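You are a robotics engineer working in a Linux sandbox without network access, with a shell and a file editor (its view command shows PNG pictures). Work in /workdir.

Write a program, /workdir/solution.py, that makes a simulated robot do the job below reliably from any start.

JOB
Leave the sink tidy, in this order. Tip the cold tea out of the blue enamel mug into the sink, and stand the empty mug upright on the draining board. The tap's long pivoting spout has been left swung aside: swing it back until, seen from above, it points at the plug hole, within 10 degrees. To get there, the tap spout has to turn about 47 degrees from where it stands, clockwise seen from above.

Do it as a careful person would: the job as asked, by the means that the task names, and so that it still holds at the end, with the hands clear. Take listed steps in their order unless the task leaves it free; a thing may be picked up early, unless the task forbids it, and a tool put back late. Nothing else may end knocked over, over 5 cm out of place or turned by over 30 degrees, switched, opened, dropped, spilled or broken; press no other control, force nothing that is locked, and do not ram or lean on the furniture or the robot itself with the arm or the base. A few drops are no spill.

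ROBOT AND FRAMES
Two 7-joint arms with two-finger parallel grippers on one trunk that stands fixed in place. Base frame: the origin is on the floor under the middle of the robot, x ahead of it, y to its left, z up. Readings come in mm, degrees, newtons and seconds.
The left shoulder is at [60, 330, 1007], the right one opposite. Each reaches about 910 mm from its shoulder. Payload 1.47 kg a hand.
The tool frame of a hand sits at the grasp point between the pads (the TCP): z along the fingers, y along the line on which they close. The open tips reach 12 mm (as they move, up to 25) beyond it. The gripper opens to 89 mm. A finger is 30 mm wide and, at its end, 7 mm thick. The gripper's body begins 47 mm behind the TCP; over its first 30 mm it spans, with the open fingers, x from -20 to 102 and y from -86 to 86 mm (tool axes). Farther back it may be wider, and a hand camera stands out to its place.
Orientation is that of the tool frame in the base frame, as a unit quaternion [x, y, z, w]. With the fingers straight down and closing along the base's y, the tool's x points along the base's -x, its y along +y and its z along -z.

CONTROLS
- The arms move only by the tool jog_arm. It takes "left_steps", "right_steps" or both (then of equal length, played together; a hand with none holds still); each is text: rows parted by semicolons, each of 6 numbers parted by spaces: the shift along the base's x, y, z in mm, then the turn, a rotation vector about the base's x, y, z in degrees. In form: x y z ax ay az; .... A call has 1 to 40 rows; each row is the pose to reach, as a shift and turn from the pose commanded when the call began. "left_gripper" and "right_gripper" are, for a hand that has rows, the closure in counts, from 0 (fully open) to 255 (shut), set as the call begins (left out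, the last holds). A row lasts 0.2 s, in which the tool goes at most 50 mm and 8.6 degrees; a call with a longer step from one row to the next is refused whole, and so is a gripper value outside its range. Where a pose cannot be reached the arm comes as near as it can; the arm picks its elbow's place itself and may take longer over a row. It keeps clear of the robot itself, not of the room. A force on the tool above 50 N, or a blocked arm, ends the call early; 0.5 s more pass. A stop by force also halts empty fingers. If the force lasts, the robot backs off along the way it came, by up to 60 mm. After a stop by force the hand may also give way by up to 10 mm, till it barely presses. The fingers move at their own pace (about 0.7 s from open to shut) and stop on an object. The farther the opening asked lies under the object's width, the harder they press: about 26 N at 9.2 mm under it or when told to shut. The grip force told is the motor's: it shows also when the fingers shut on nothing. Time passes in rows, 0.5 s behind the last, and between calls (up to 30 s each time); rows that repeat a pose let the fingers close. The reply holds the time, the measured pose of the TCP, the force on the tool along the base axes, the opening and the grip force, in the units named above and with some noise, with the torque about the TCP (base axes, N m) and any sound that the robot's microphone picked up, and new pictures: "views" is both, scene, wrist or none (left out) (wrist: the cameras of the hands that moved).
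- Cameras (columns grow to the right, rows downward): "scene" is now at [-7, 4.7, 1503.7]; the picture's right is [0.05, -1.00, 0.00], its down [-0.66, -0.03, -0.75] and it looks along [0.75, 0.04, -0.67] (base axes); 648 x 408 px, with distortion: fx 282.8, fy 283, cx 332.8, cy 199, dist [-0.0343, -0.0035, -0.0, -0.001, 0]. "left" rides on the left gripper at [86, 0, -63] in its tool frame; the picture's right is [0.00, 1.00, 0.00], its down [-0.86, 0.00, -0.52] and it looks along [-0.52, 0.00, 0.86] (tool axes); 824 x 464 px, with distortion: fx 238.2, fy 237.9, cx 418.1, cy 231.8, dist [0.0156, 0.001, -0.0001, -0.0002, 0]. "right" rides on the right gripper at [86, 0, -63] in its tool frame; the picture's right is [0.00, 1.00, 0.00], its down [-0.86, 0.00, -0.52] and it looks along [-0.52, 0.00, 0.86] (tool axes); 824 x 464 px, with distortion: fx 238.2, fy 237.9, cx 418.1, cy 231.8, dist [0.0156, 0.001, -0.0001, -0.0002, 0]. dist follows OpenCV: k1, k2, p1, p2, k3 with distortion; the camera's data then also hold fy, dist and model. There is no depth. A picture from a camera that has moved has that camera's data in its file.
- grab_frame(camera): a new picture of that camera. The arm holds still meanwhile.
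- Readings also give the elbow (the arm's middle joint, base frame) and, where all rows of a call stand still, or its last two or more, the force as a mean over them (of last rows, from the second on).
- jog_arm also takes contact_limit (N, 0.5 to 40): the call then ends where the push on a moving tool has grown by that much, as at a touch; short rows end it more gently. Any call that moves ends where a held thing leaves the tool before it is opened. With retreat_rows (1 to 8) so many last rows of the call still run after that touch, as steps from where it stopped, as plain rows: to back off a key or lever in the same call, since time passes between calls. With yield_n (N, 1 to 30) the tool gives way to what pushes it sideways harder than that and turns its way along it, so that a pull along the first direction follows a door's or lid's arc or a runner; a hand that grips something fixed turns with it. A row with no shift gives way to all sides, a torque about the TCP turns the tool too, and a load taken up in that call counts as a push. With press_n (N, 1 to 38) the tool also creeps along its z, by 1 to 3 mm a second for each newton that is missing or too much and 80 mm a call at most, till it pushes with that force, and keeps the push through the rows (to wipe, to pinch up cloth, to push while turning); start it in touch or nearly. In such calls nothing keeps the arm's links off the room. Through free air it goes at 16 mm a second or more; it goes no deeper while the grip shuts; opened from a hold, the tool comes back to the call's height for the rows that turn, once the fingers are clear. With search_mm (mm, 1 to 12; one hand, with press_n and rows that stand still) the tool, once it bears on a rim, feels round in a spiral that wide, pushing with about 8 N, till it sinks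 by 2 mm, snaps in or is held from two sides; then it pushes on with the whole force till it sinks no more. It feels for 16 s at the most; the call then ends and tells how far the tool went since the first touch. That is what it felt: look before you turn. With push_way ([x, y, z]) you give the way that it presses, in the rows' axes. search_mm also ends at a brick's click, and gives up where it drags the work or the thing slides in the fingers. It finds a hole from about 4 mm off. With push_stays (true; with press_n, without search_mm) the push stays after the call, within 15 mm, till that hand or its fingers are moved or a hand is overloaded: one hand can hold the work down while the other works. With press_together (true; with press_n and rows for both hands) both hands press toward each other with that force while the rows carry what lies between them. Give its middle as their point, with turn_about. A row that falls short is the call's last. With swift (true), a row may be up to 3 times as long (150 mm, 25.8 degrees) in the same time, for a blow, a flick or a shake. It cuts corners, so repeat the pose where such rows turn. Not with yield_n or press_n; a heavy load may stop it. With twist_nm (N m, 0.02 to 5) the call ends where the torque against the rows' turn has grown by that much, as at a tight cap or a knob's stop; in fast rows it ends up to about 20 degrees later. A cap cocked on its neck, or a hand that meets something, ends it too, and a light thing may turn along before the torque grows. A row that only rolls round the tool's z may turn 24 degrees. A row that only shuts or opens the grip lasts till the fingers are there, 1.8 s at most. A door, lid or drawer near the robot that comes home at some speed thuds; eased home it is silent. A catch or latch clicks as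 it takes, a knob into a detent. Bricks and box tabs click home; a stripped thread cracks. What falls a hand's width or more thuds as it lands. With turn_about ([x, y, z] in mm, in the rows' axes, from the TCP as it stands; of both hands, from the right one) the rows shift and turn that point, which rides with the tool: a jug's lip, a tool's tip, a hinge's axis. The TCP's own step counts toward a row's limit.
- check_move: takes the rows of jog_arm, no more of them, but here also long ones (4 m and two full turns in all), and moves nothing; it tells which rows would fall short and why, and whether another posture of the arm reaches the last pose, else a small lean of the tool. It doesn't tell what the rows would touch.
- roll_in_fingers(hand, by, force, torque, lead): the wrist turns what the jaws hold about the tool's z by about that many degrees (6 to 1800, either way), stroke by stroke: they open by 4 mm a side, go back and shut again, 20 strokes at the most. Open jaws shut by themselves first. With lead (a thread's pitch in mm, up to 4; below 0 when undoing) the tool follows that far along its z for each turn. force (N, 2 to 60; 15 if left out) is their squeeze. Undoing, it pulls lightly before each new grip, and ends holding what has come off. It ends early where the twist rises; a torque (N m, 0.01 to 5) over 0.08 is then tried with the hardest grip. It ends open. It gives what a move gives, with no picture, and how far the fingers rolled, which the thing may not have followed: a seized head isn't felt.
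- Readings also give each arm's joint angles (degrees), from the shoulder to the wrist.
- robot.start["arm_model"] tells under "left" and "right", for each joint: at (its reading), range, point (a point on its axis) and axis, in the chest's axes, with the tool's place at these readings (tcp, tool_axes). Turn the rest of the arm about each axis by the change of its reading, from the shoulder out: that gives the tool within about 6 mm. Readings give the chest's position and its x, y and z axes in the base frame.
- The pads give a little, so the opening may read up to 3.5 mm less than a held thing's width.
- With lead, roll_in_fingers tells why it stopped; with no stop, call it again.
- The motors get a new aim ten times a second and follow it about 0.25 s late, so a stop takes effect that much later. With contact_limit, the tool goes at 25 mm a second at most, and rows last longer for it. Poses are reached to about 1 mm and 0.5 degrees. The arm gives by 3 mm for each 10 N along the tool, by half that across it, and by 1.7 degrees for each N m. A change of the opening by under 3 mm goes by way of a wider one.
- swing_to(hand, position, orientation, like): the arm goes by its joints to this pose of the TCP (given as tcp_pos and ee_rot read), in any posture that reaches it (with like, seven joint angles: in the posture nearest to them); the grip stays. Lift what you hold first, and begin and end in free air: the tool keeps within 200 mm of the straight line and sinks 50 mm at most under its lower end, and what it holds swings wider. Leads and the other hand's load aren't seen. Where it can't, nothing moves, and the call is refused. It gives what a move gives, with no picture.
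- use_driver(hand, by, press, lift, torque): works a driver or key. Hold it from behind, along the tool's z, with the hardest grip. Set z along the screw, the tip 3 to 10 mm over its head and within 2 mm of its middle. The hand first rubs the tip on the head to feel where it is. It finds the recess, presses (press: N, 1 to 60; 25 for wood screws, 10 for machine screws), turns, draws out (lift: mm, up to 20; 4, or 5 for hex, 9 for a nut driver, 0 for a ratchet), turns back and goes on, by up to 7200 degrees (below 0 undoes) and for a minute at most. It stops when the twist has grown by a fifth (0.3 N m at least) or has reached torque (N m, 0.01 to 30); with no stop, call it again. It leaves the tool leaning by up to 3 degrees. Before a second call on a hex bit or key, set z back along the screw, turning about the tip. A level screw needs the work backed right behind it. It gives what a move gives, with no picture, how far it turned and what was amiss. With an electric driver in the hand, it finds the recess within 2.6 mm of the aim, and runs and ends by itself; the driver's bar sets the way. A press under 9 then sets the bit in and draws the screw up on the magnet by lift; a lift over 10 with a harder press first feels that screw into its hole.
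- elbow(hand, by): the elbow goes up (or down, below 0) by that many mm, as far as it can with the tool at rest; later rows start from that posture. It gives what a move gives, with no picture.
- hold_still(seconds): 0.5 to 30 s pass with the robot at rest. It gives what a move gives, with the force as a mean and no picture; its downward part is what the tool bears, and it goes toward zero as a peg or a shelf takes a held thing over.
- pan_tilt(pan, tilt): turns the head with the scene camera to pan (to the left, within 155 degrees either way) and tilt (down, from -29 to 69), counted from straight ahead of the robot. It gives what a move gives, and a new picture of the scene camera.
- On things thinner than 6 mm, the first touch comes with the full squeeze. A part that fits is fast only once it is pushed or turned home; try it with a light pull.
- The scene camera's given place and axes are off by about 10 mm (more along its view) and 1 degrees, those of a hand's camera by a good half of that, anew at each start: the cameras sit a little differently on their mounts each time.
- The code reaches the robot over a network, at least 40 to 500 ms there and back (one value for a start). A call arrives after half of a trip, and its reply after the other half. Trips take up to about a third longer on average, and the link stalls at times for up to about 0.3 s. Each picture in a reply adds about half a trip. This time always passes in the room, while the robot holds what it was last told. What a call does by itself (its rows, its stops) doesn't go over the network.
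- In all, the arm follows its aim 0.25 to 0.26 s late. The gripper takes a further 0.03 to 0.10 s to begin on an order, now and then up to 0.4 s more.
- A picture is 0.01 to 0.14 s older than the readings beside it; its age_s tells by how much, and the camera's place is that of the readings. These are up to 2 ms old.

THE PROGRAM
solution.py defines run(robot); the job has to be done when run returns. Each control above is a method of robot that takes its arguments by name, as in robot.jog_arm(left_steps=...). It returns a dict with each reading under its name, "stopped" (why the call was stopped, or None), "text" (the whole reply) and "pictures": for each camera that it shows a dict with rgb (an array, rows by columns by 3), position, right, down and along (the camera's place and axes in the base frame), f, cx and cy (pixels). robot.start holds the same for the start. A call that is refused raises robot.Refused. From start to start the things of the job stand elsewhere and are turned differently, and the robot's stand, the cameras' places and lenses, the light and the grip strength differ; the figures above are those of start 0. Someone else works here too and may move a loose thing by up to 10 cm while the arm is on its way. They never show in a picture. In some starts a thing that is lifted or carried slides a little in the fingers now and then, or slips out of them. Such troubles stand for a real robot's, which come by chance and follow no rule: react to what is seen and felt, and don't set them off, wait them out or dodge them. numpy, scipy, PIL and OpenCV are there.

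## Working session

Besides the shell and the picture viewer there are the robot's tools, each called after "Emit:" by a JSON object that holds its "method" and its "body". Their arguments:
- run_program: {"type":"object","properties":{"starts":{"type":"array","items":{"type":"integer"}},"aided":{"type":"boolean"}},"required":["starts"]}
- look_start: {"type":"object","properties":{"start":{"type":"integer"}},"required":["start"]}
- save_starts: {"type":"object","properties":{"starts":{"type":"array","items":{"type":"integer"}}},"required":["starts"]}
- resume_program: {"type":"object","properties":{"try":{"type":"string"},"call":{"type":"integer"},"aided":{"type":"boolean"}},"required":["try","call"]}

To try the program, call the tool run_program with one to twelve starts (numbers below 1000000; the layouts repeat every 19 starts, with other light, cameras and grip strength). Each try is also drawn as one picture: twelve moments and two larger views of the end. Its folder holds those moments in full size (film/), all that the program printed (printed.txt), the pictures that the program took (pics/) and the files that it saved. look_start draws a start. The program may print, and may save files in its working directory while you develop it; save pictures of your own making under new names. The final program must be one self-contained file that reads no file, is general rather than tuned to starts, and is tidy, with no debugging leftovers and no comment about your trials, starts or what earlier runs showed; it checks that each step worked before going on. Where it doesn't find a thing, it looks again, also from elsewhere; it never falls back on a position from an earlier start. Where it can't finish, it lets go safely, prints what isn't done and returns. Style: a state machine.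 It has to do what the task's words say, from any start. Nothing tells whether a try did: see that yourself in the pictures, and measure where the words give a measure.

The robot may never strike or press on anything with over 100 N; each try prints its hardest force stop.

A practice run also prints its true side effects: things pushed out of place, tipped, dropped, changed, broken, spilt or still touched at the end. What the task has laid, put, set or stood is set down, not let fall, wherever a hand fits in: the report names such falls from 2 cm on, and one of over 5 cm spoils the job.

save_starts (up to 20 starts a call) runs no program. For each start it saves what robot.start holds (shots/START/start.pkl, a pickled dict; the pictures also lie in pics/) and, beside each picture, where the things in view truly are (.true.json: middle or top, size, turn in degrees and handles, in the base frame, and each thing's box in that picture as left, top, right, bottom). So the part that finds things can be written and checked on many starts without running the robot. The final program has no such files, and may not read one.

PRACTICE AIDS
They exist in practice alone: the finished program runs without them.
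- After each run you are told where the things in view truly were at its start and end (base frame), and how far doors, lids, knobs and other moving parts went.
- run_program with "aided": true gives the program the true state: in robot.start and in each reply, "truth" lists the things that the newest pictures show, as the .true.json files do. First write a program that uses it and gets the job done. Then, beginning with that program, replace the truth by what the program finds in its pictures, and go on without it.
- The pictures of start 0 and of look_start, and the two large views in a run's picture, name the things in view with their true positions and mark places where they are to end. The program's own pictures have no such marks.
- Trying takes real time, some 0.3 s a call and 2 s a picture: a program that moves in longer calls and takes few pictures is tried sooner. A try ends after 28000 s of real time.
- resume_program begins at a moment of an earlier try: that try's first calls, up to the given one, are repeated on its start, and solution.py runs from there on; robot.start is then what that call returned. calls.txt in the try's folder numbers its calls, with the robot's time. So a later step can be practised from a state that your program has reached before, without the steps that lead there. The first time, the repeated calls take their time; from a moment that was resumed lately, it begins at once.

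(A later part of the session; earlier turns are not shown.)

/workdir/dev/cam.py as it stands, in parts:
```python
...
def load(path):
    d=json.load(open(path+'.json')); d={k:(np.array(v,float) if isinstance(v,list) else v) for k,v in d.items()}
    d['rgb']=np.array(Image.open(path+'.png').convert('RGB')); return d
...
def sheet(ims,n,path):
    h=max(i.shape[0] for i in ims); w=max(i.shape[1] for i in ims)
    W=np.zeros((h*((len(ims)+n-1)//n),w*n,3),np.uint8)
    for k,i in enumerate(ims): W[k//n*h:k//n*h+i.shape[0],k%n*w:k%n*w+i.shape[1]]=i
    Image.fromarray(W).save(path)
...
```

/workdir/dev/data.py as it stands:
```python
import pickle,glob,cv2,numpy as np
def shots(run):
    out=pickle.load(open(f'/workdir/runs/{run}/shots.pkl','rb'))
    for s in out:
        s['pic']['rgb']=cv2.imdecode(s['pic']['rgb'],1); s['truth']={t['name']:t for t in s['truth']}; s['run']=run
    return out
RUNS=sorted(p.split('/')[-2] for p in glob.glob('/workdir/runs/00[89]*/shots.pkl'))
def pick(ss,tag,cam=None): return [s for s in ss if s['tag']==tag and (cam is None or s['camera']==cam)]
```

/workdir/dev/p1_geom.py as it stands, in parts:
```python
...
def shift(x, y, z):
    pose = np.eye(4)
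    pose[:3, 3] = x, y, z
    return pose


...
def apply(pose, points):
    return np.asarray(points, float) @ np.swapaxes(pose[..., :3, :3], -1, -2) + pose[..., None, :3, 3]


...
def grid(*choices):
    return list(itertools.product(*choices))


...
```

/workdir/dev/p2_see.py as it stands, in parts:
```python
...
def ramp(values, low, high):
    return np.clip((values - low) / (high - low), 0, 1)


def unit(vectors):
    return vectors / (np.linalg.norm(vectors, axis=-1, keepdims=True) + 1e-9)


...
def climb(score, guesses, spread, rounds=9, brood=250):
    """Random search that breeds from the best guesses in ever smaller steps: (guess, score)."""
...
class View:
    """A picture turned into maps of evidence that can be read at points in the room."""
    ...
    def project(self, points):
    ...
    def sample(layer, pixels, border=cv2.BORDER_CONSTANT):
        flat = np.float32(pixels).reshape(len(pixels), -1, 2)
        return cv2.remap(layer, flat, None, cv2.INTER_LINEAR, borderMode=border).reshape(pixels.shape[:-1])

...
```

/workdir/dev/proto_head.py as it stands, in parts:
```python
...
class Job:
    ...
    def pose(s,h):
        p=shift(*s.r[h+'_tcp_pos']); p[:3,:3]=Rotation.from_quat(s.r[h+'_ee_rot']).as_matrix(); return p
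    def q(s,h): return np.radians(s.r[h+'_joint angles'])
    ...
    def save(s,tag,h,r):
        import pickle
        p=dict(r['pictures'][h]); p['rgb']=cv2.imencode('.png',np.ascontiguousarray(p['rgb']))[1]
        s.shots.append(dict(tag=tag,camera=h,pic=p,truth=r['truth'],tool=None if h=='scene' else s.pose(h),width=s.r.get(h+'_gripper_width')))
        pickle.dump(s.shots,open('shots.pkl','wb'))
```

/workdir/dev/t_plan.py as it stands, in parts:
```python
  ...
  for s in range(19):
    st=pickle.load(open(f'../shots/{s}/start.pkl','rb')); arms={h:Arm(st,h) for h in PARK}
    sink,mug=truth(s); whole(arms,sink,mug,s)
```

View /tmp/s.png

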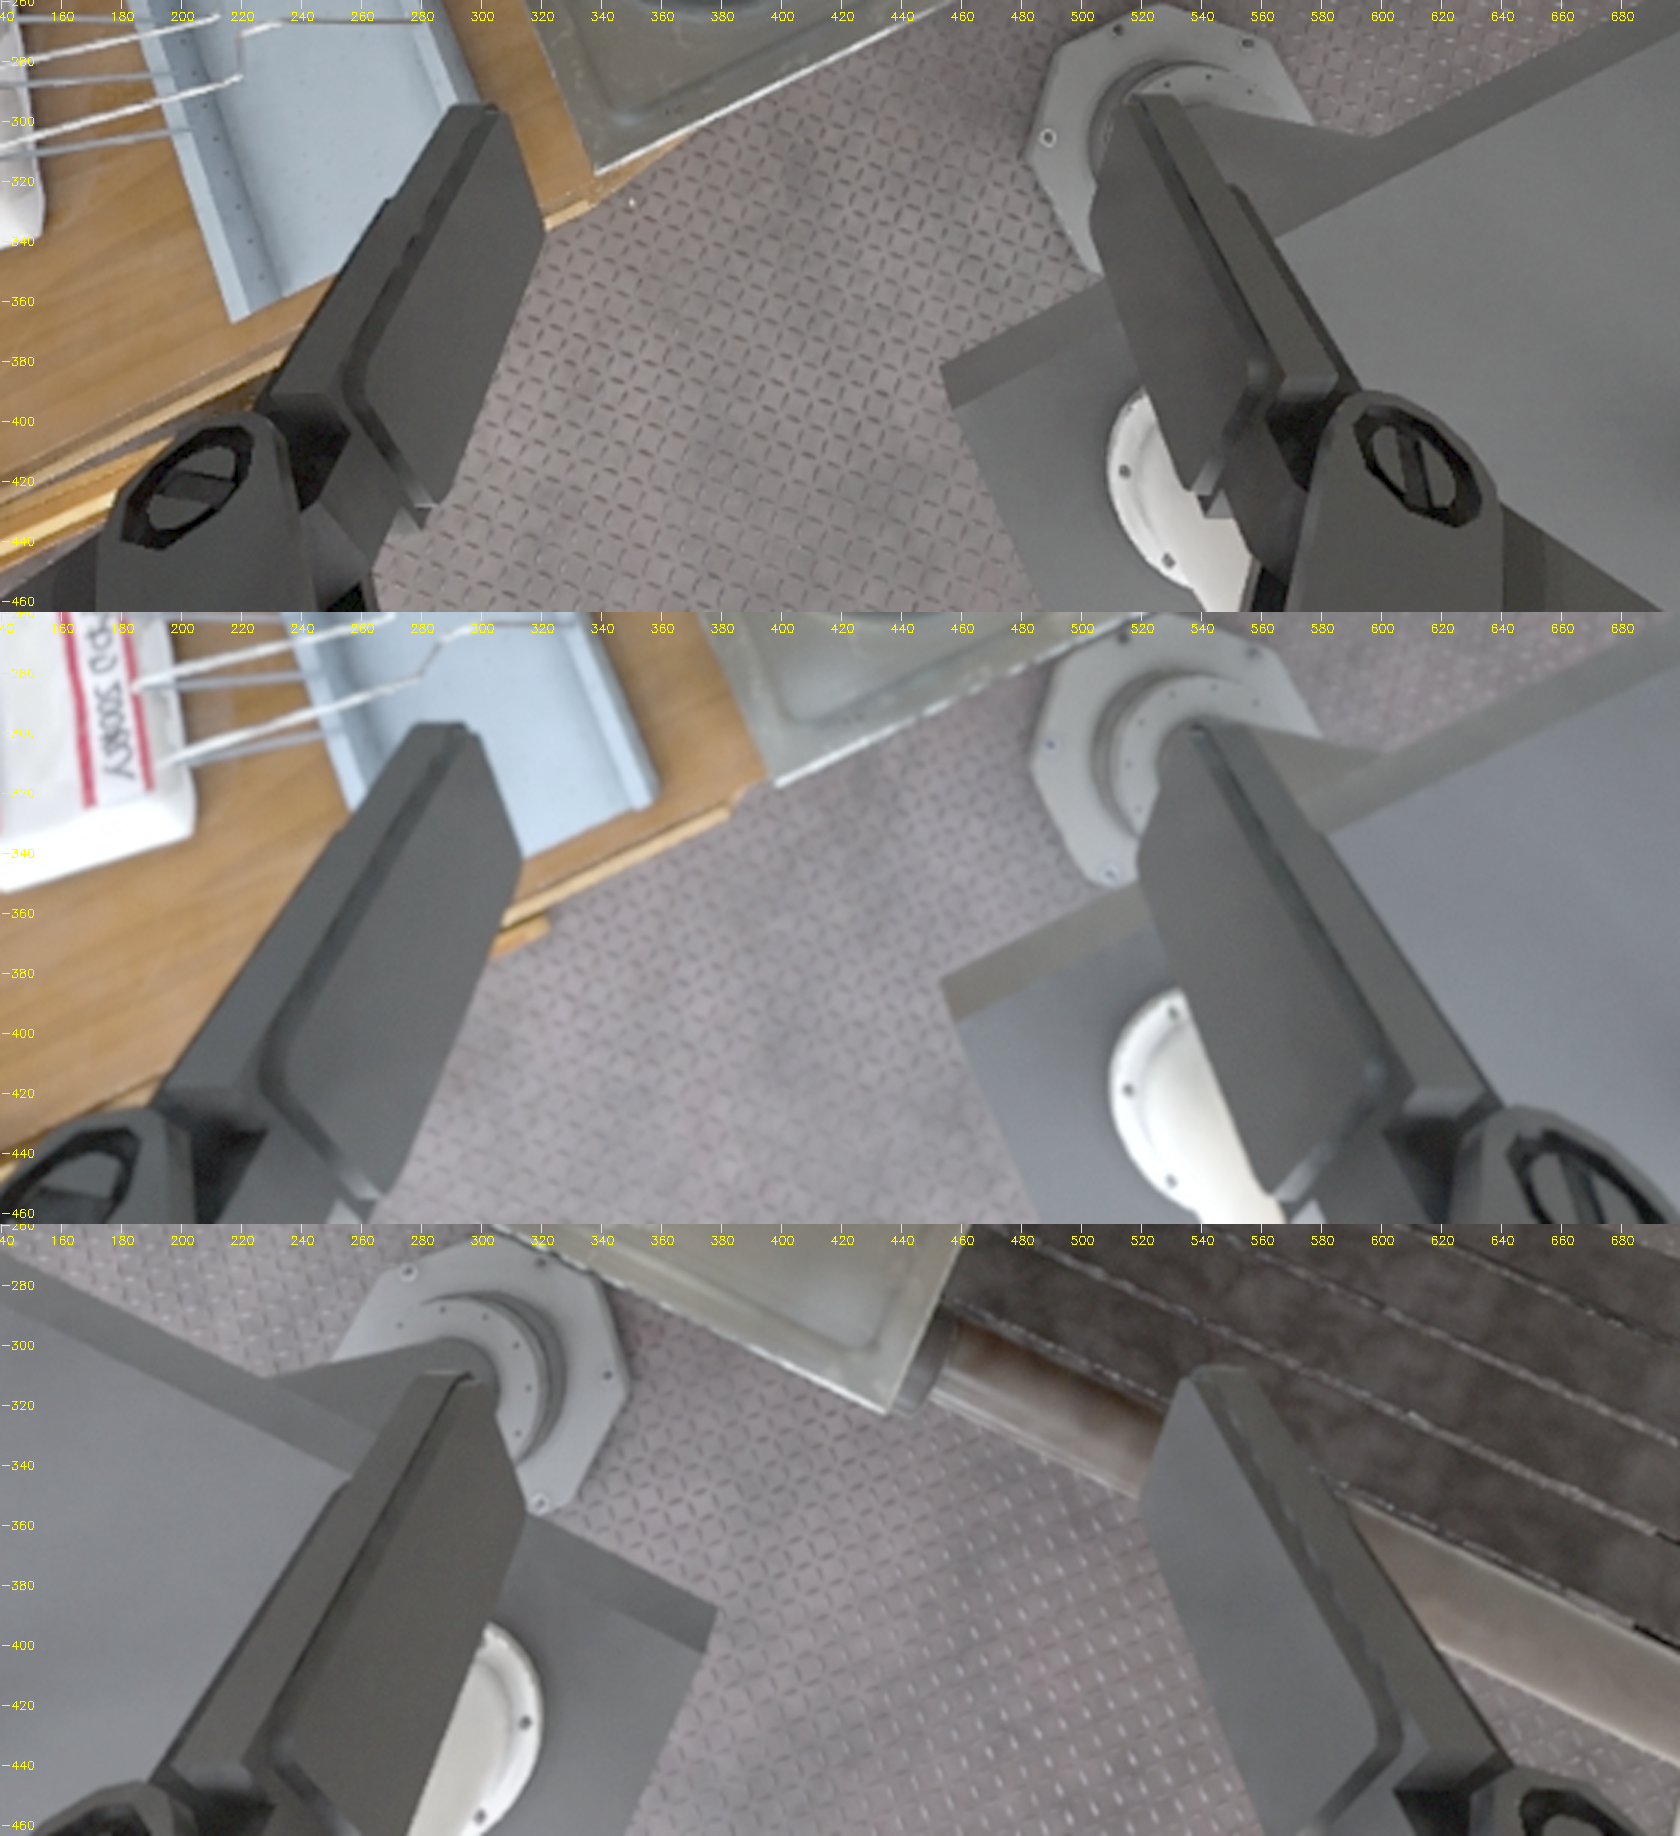

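```bash
cd /workdir/dev; cat > t_f2.py <<'E'
from t_see import *; from cam import sheet
def tool(r,h):
    p=shift(*r[h+'_tcp_pos']); p[:3,:3]=Rotation.from_quat(r[h+'_ee_rot']).as_matrix(); return p
sets=[]
for s in range(19):
    st=pickle.load(open(f'../shots/{s}/start.pkl','rb'))
    for h in('left','right'): sets.append((View(st['pictures'][h]),tool(st,h)))
for r in RUNS:
    ss=shots(r)
    for h in('left','right'): s=pick(ss,'survey',h)[0]; sets.append((View(s['pic']),s['tool']))
def edges(p):
    x,yo,yo2,zt,yi,xf,zp=p
    return np.array([[(x,yo2,-26),(x,yo,zt-3)],[(x,yo-1,zt),(x,yi+2,zt)],[(x-4,yi,zp),(-xf+3,yi,zp)],[(-xf,yi,zp-4),(-xf,yi,-24)]],float)
def fit(view,tool,E,offs):
    ends=np.r_[E,E*(1,-1,1)]; pts=ends[:,:1]+np.linspace(0,1,10)[:,None]*(ends[:,1:]-ends[:,:1])
    px=view.project(apply(tool,pts)-(offs@view.axes)[:,None,None])
    n=1.5*unit((px[:,:,-1:]-px[:,:,:1])[...,::-1]*(1,-1))
    d=np.abs(view.sample(view.light,px+n,cv2.BORDER_REPLICATE)-view.sample(view.light,px-n,cv2.BORDER_REPLICATE))
    return np.sqrt(ramp(d,0.02,0.5)).mean(2)@np.tile([1.5,.5,1,1.5],2)/9
def cal(v,t,E,g=None):
    if g is None: return climb(lambda o:fit(v,t,E,o),grid(*[np.arange(-15,16,1.5)]*3),(1,1,1))
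    return climb(lambda o:fit(v,t,E,o),[g]*12,(.6,.6,.6),rounds=4,brood=60)
p=np.array([15,51.5,53,12,44.4,15,12.])
res=[cal(v,t,edges(p)) for v,t in sets]; O=np.array([r[0] for r in res]); sc=np.array([r[1] for r in res])
print(O.mean(0),O.std(0),np.sort(sc*100))
for it in range(5):
    O=O-O.mean(0)*0.5
    f=lambda p:-np.mean([fit(v,t,edges(p),o[None])[0] for (v,t),o in zip(sets,O)])
    p=minimize(f,p,method='Powell',options=dict(xtol=.05,ftol=1e-3,maxfev=200,direc=np.eye(7)*.5)).x
    res=[cal(v,t,edges(p),o if it%2==0 else None) for (v,t),o in zip(sets,O)]; O=np.array([r[0] for r in res]); sc=np.array([r[1] for r in res])
    print(p,O.mean(0),O.std(0),sc.mean())
print(np.sort(sc*100)); print(edges(p))
for k,r in enumerate(RUNS):
    s=int(r.split('start')[1])
    if s<19: print(r,O[2*s],O[38+2*k],O[2*s+1],O[39+2*k])
ims=[]
for k in list(np.argsort(sc)[:4])+[0,45]:
    v,t=sets[k]; z=2; im=np.uint8(255*(cv2.resize(v.picture['rgb'],None,fx=z,fy=z)/255.)**.6); E=edges(p)
    for e in np.r_[E,E*(1,-1,1)]: cv2.polylines(im,[np.int32((v.project(apply(t,e)-O[k]@v.axes)*z+.5)*8)],False,(0,255,0),1,cv2.LINE_AA,3)
    ims.append(im[520:,380:1280])
sheet(ims,2,'/tmp/s.png')
E
time python3 t_f2.py
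```

```text
[ 0.  -0.   1.1] [3.6 3.7 6.5] [66.7 68.8 69.1 70.5 71.  71.6 71.7 71.9 72.2 73.  73.3 73.4 73.4 73.9 74.2 74.9 75.3 75.3 75.3 75.4 75.8 76.  76.5 76.9 76.9 76.9 77.3 77.4 77.8 77.8 78.1 78.2 78.5 79.  79.3 79.8 80.  80.2 80.8
 80.9 81.  81.2 81.3 81.4 81.5 81.8 81.8 81.9 82.2 82.5 82.7 82.8 83.1 83.1 83.7 84.1 84.2 84.3 84.7 84.9 85.  85.5 86.7 87.  87.  87.1 88.6 90.3 91.  93.1]
[15.2 51.7 52.9 11.4 44.5 14.9 11.7] [ 0.  -0.   0.5] [3.6 3.7 6.6] 0.7991360026633454
[15.3 51.9 52.9 11.2 44.7 15.1 11.7] [ 0.1 -0.1  0.2] [3.6 3.8 6.6] 0.8021728250538072
[15.3 51.9 52.9 11.2 44.7 15.1 11.7] [ 0.1 -0.   0.1] [3.6 3.8 6.6] 0.8020797030970692
[15.3 52.  52.9 11.1 44.8 15.1 11.7] [ 0.1 -0.  -0. ] [3.6 3.8 6.6] 0.803162978341182
[15.2 52.  52.9 11.1 44.8 15.1 11.6] [ 0.1 -0.  -0. ] [3.6 3.8 6.6] 0.8026821329125338
[68.1 69.  69.3 71.5 71.5 71.9 72.2 72.9 73.2 73.7 74.1 74.1 74.2 74.2 75.  75.5 75.6 75.7 76.1 76.3 76.3 76.6 76.7 77.  77.7 78.1 78.3 78.5 78.8 79.2 79.4 79.9 80.  80.3 80.4 80.6 81.4 81.4 81.5
 81.9 82.2 82.4 82.4 82.4 83.1 83.3 83.3 83.4 83.5 83.9 84.  84.1 84.2 84.4 84.5 85.2 85.2 85.3 85.4 85.7 85.9 86.  87.6 87.9 88.1 88.4 90.4 92.1 92.7 93.6]
[[[ 15.2  52.9 -26. ]
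  [ 15.2  52.    8.1]]

 [[ 15.2  51.   11.1]
  [ 15.2  46.8  11.1]]

 [[ 11.2  44.8  11.6]
  [-12.1  44.8  11.6]]

 [[-15.1  44.8   7.6]
  [-15.1  44.8 -24. ]]]
008_start10 [2.  4.1 0.5] [2.  2.4 1.7] [ 0.6 -0.7  6.9] [-0.7 -1.9  6.2]
008_start11 [ 5. -2. -2.] [ 5.7 -1.6 -2.8] [ -0.3  -7.3 -10.7] [-0.5 -7.4 -9.2]
008_start12 [ 0.9  3.  -9.5] [  0.8   1.6 -10.1] [-2.8  4.6 -7.6] [-3.5  5.2 -7.5]
008_start2 [-3.9 -6.9  0. ] [-4.  -7.   1.5] [ 0.  -5.8  9.3] [ 0.6 -5.6  9.4]
008_start4 [ 0.9 -4.4 -3.6] [ 0.2 -4.5 -3.6] [-0.1 -2.   3.2] [ 0.8 -1.5  3.1]
008_start9 [ 2.7 -0.3 13.7] [ 2.2 -0.3 13.7] [ 3.5 -5.9  2.7] [ 5.3 -7.4  0.9]
009_start13 [ 3.2 -4.1 -3.3] [ 2.8 -3.7 -3.5] [-9.6 -2.9 -5.1] [-8.7 -3.5 -5.2]
009_start14 [ 2.5 -0.3  1.7] [ 2.9 -0.8  2. ] [7.5 0.3 1. ] [ 6.2 -0.6  0.9]
009_start15 [1.3 5.3 4.5] [1.  4.7 4.7] [-2.8  5.4 -5. ] [-2.5  5.6 -4.8]
009_start16 [ 0.9 -1.2  8.8] [ 0.7 -1.6  8.3] [-4.7  4.7 11.5] [-5.6  5.1 11.3]
009_start17 [-0.6  5.   0.1] [-0.4  4.7  0.7] [ -6.9   5.8 -13. ] [ -6.8   6.9 -13.9]
009_start18 [-3.  -0.4 -0.3] [-2.8 -0.8 -0.3] [-1.4 -2.3 -3.8] [-0.1 -2.2 -4.6]
real	1m22.177s
user	0m55.448s
sys	0m1.878s
```

View /tmp/s.png

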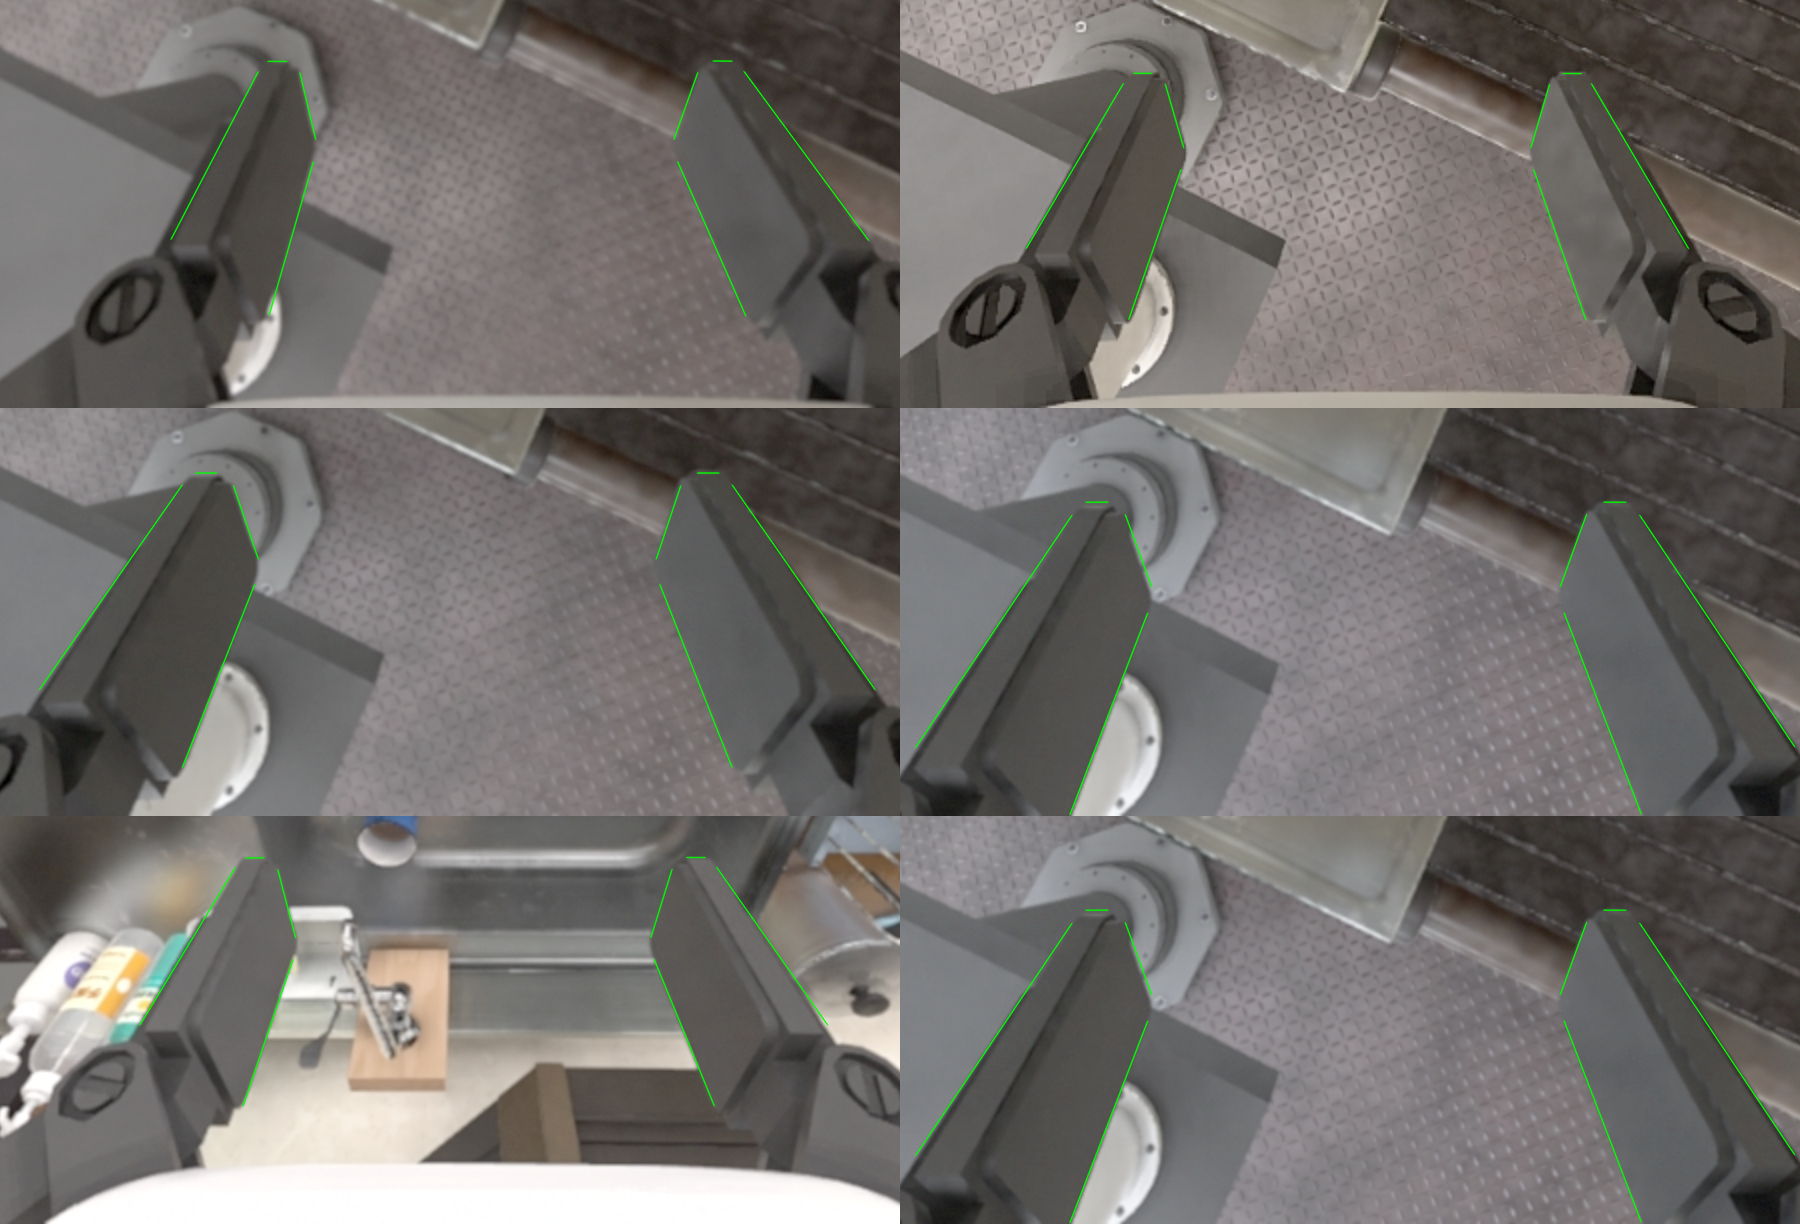

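```bash
cd /workdir; ls; ls dev; ls runs | tail -30; cat dev/p1_geom.py
```

```text
dev
pics
runs
shots
solution.py
start0
base.py
cal0.pkl
calib.py
cam.py
data.py
e1.py
e2.py
kin.py
m1.py
p1_geom.py
p2_see.py
p3_old.py
p3_plan.py
proto.py
proto_head.py
sh.py
t_col.py
t_dbg.py
t_f.py
t_f2.py
t_ov.py
t_park.py
t_plan.py
t_see.py
002_start0
003_start0
004_start0
005_start0
006_start1
006_start3
006_start5
006_start6
006_start7
006_start8
007_start3
007_start5
008_start10
008_start11
008_start12
008_start2
008_start4
008_start9
009_start13
009_start14
009_start15
009_start16
009_start17
009_start18
009_start19
009_start20
009_start22
009_start24
"""Tidy the sink: empty the mug, stand it on the draining board, swing the spout back.

Lengths are in mm and angles in degrees unless a name says otherwise. A pose is a
4 x 4 matrix in the base frame; most functions also take stacks of poses.
"""
import collections
import itertools

import cv2
import numpy as np
from scipy.optimize import minimize
from scipy.spatial.transform import Rotation

# ------------------------------------------------------------------------ dimensions
# The sink unit. Its frame lies on the floor under the plug hole, x toward the wall.
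BASIN_Z, BOARD_Z, EDGE_Z = 640.0, 794.0, 800.0
BASIN_MIDDLE, BASIN_HALF, BASIN_CORNER = np.array([10.0, 0.0]), np.array([216.0, 304.0]), 110.0
FRONT_X = -265.0
BOARD_MIDDLE, BOARD_HALF = np.array([-45.0, -504.0]), np.array([175.0, 155.0])
PLUG_RADIUS = 43.0
PIVOT = np.array([208.0, -138.0])
TAP_BLOCK = np.array([[260.0, -191.0, 805.0], [285.0, -84.0, 965.0]])
SPOUT_LENGTH, SPOUT_RADIUS, SPOUT_Z, SPOUT_SLOPE, OUTLET_Z = 165.0, 7.5, 972.0, -0.09, 932.0
FIXTURES = np.array([
    TAP_BLOCK,
    [[285, -700, 790], [900, 352, 903]],      # splash back
    [[188, -160, 885], [260, -116, 980]],     # tap body
    [[190, -255, 885], [235, -138, 975]],     # tap lever
    [[163, -426, 790], [300, -207, 864]],     # sponge tray
    [[205, -655, 790], [320, -425, 1040]],    # bottles
    [[168, -20, 990], [900, 2000, 2200]],     # bay window
    [[260, -90, 990], [900, 0, 2200]],        # its slanting side
    [[-245, 370, 700], [900, 1500, 945]],     # dish rack and pot
], float)

# The mug. Its frame lies in the middle of its foot, z toward the rim, x toward the handle.
MUG_HEIGHT, RIM_RADIUS, WALL_RADIUS = 80.0, 43.0, 40.5
HANDLE_LINE = np.array([[40, 0, 64], [52, 0, 70], [63, 0, 69], [71, 0, 61], [73, 0, 50],
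                        [69, 0, 38], [59, 0, 28], [48, 0, 23], [40, 0, 22]], float)
HANDLE_HALF_WIDTH = 7.0

# Balls (x, y, z, radius) that fill the hand, in the tool frame.
HAND_BALLS = np.array(
    [[0, s * y, z, r] for s in (-1, 1)
     for y, z, r in ((28, 10, 15), (36, -18, 17), (56, -46, 16), (27, -70, 27), (22, -100, 33), (12, -130, 38))]
    + [[0, 0, -165, 50], [0, 0, -205, 42], [0, 0, -247, 43], [-42, 0, -98, 25], [86, 0, -63, 26], [58, 0, -100, 12]],
    float)

# ------------------------------------------------------------------------ poses


def turn(axis, degrees):
    """Pose that turns about the axis 'x', 'y' or 'z'."""
    pose = np.eye(4)
    pose[:3, :3] = Rotation.from_euler(axis, degrees, degrees=True).as_matrix()
    return pose


def shift(x, y, z):
    pose = np.eye(4)
    pose[:3, 3] = x, y, z
    return pose


def raised(pose, height):
    return shift(0, 0, height) @ pose


def moved_to(pose, point):
    return shift(*(point - pose[:3, 3])) @ pose


def apply(pose, points):
    return np.asarray(points, float) @ np.swapaxes(pose[..., :3, :3], -1, -2) + pose[..., None, :3, 3]


def wrap(degrees):
    return (degrees + 180.0) % 360.0 - 180.0


def bearing(vector):
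    return np.degrees(np.arctan2(vector[1], vector[0]))


def lean(pose):
    """Angle between the z axis of the pose and the vertical."""
    return np.degrees(np.arccos(np.clip(pose[2, 2], -1, 1)))


def hand_pose(point, heading, tilt):
    """Fingers tilted from straight down toward the heading, with the camera on the upper side."""
    return shift(*point) @ turn('z', heading) @ turn('y', -tilt) @ turn('x', 180)


def difference(start, end):
    """Shift and rotation vector (radians) from one pose to another, in base axes."""
    relative = end[..., :3, :3] @ np.swapaxes(start[..., :3, :3], -1, -2)
    return end[..., :3, 3] - start[..., :3, 3], Rotation.from_matrix(relative).as_rotvec()


def between(start, end, part):
    move, rotvec = difference(start, end)
    pose = start.copy()
    pose[..., :3, 3] += part * move
    pose[..., :3, :3] = Rotation.from_rotvec(part * rotvec).as_matrix() @ start[..., :3, :3]
    return pose


def ring(radius, z, count=24):
    angles = np.linspace(0, 2 * np.pi, count, endpoint=False)
    return np.c_[radius * np.cos(angles), radius * np.sin(angles), np.full(count, z)]


def grid(*choices):
    return list(itertools.product(*choices))


# ------------------------------------------------------------------------ the room and the arms
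MUG_OUTLINE = np.r_[ring(RIM_RADIUS, MUG_HEIGHT, 8), ring(WALL_RADIUS, 0, 8), HANDLE_LINE[2:7:2]]
MUG_LEEWAY = 10.0                 # the mug may pass nearer to the furniture than the arm may


class Sink:
    """The sink unit where it was seen, and the free space around it."""

    def __init__(self, pose):
        self.pose = pose
        self.yaw = bearing(pose[:3, 0])
        self.spout_bearing = None

    def point(self, x, y, z):
        return apply(self.pose, [[x, y, z]])[0]

    def local(self, points):
        return (points - self.pose[:3, 3]) @ self.pose[:3, :3]

    def spout_point(self, direction, radius):
        along = turn('z', direction)[:3, 0]
        return self.point(*PIVOT, SPOUT_Z + SPOUT_SLOPE * radius) + radius * along

    def inside_basin(self, points):
        """How far the points lie inside the basin's outline, seen from above."""
        over = np.abs(self.local(points)[..., :2] - BASIN_MIDDLE) - (BASIN_HALF - BASIN_CORNER)
        return BASIN_CORNER - np.linalg.norm(np.maximum(over, 0), axis=-1) - np.minimum(over.max(-1), 0)

    def inside_board(self, point):
        """How far the point lies inside the draining board's outline, seen from above."""
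        return (BOARD_HALF - np.abs(self.local(point)[:2] - BOARD_MIDDLE)).min()

    def distance(self, points, with_spout=True):
        """Distance from the points to the nearest piece of furniture."""
        local = self.local(points)
        height = local[..., 2] - EDGE_Z
        taper = np.clip(-height * 0.08, 0, None)
        aside = np.maximum(self.inside_basin(points) - taper, FRONT_X - local[..., 0])
        gap = np.hypot(np.maximum(aside, 0), np.maximum(height, 0)) + np.minimum(np.maximum(aside, height), 0)
        gap = np.minimum(gap, local[..., 2] - BASIN_Z)
        for low, high in FIXTURES:
            gap = np.minimum(gap, np.linalg.norm(local - np.clip(local, low, high), axis=-1))
        if with_spout and self.spout_bearing is not None:
            root, bend = (self.spout_point(self.spout_bearing, r) for r in (0, SPOUT_LENGTH))
            for a, b in ((root, bend), (bend, np.r_[bend[:2], OUTLET_Z])):
                part = np.clip((points - a) @ (b - a) / ((b - a) @ (b - a)), 0, 1)
                gap = np.minimum(gap, np.linalg.norm(points - a - part[..., None] * (b - a), axis=-1) - 10)
        return gap


class Arm:
    """Kinematics of one arm, for stacks of joint angles in radians."""

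    def __init__(self, start, side):
        model, chest = start['arm_model'][side], np.array(start['chest position'])
        self.at, self.range = np.radians(model['at']), np.radians(model['range'])
        self.points, self.axes = np.array(model['point']) + chest, np.array(model['axis'])
        self.axes /= np.linalg.norm(self.axes, axis=1, keepdims=True)
        self.cross = np.cross(np.eye(3), self.axes[:, None])
        self.tool = shift(*(chest + model['tcp']))
        self.tool[:3, :3] = Rotation.from_matrix(np.transpose(model['tool_axes'])).as_matrix()
        self.side, self.shoulder = side, self.points[0]

    def forward(self, joints):
        """Tool poses, and a point and the axis of each joint."""
        chain, link = (np.tile(np.eye(4), (len(joints), 1, 1)) for _ in range(2))
        points, axes = [], []
        for point, axis, cross, angle in zip(self.points, self.axes, self.cross, (joints - self.at).T):
            points.append(chain[:, :3, :3] @ point + chain[:, :3, 3])
            axes.append(chain[:, :3, :3] @ axis)
            angle = angle[:, None, None]
            link[:, :3, :3] = np.eye(3) + np.sin(angle) * cross + (1 - np.cos(angle)) * (cross @ cross)
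            link[:, :3, 3] = point - link[:, :3, :3] @ point
            chain = chain @ link
        return chain @ self.tool, np.stack(points, 1), np.stack(axes, 1)

    def track(self, joints, aims, rounds=4):
        """Joint angles at the aims by the least joint motion, as the controller moves."""
        for _ in range(rounds):
            tool, points, axes = self.forward(joints)
            move, rotvec = difference(tool, aims)
            jacobian = np.concatenate([np.cross(axes, tool[:, None, :3, 3] - points) / 300, axes], 2)
            normal = np.swapaxes(jacobian, 1, 2) @ jacobian + 1e-3 * np.eye(6)
            step = (jacobian @ np.linalg.solve(normal, np.c_[move / 300, rotvec][..., None]))[..., 0]
            joints = np.clip(joints + np.clip(step, -0.3, 0.3), *self.range.T)
        return joints

    def margins(self, joints, aims, sink, load, with_spout):
        """Clearance to the furniture and spare reach; either is negative where an aim fails."""
        tool, points, axes = self.forward(joints)
        elbow, wrist = points[:, 3], points[:, 5]
        forearm = axes[:, 4] * np.sum(axes[:, 4] * (elbow - wrist), 1, keepdims=True)
        balls = HAND_BALLS
        if load is not None:
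            balls = np.r_[balls, np.c_[apply(load, MUG_OUTLINE), np.full(len(MUG_OUTLINE), -MUG_LEEWAY)]]
        links = [elbow, (wrist + points[:, 6]) / 2] + [wrist + part * forearm for part in np.linspace(0, 1, 6)]
        centres = np.concatenate([apply(aims, balls[:, :3]), np.stack(links, 1)], 1)
        radii = np.r_[balls[:, 3], 80, 55, np.full(6, 62)]
        clearance = (sink.distance(centres, with_spout) - radii).min(1)
        move, rotvec = difference(tool, aims)
        miss = np.linalg.norm(move, axis=1) + 200 * np.linalg.norm(rotvec, axis=1)
        slack = np.degrees(np.minimum(joints - self.range[:, 0], self.range[:, 1] - joints)).min(1)
        spare = np.minimum(2 * slack - 10, 640 - np.linalg.norm(wrist - self.shoulder, axis=1))
        return clearance, np.where(miss > 6, -miss, spare)

    def rate(self, joints, paths, sink, load=None, with_spout=True):
        """Follow each path of tool poses in thought: its least margin, and the joints at its end."""
        paths = np.asarray(paths)
        joints = np.tile(joints, (len(paths), 1)) if np.ndim(joints) == 1 else joints
        last, least = self.forward(joints)[0], np.full(len(paths), np.inf)
        for aims in np.swapaxes(paths, 0, 1):
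            move, rotvec = difference(last, aims)
            count = int(max(np.linalg.norm(move, axis=1).max() / 45, np.linalg.norm(rotvec, axis=1).max() / 0.25)) + 1
            for index in range(1, count + 1):
                step = between(last, aims, index / count)
                before, joints = joints, self.track(joints, step)
                calm = np.maximum(50 - np.degrees(np.abs(joints - before)).max(1), 15)
                least = np.min([least, calm, *self.margins(joints, step, sink, load, with_spout)], 0)
            last = aims
        return least, joints
```

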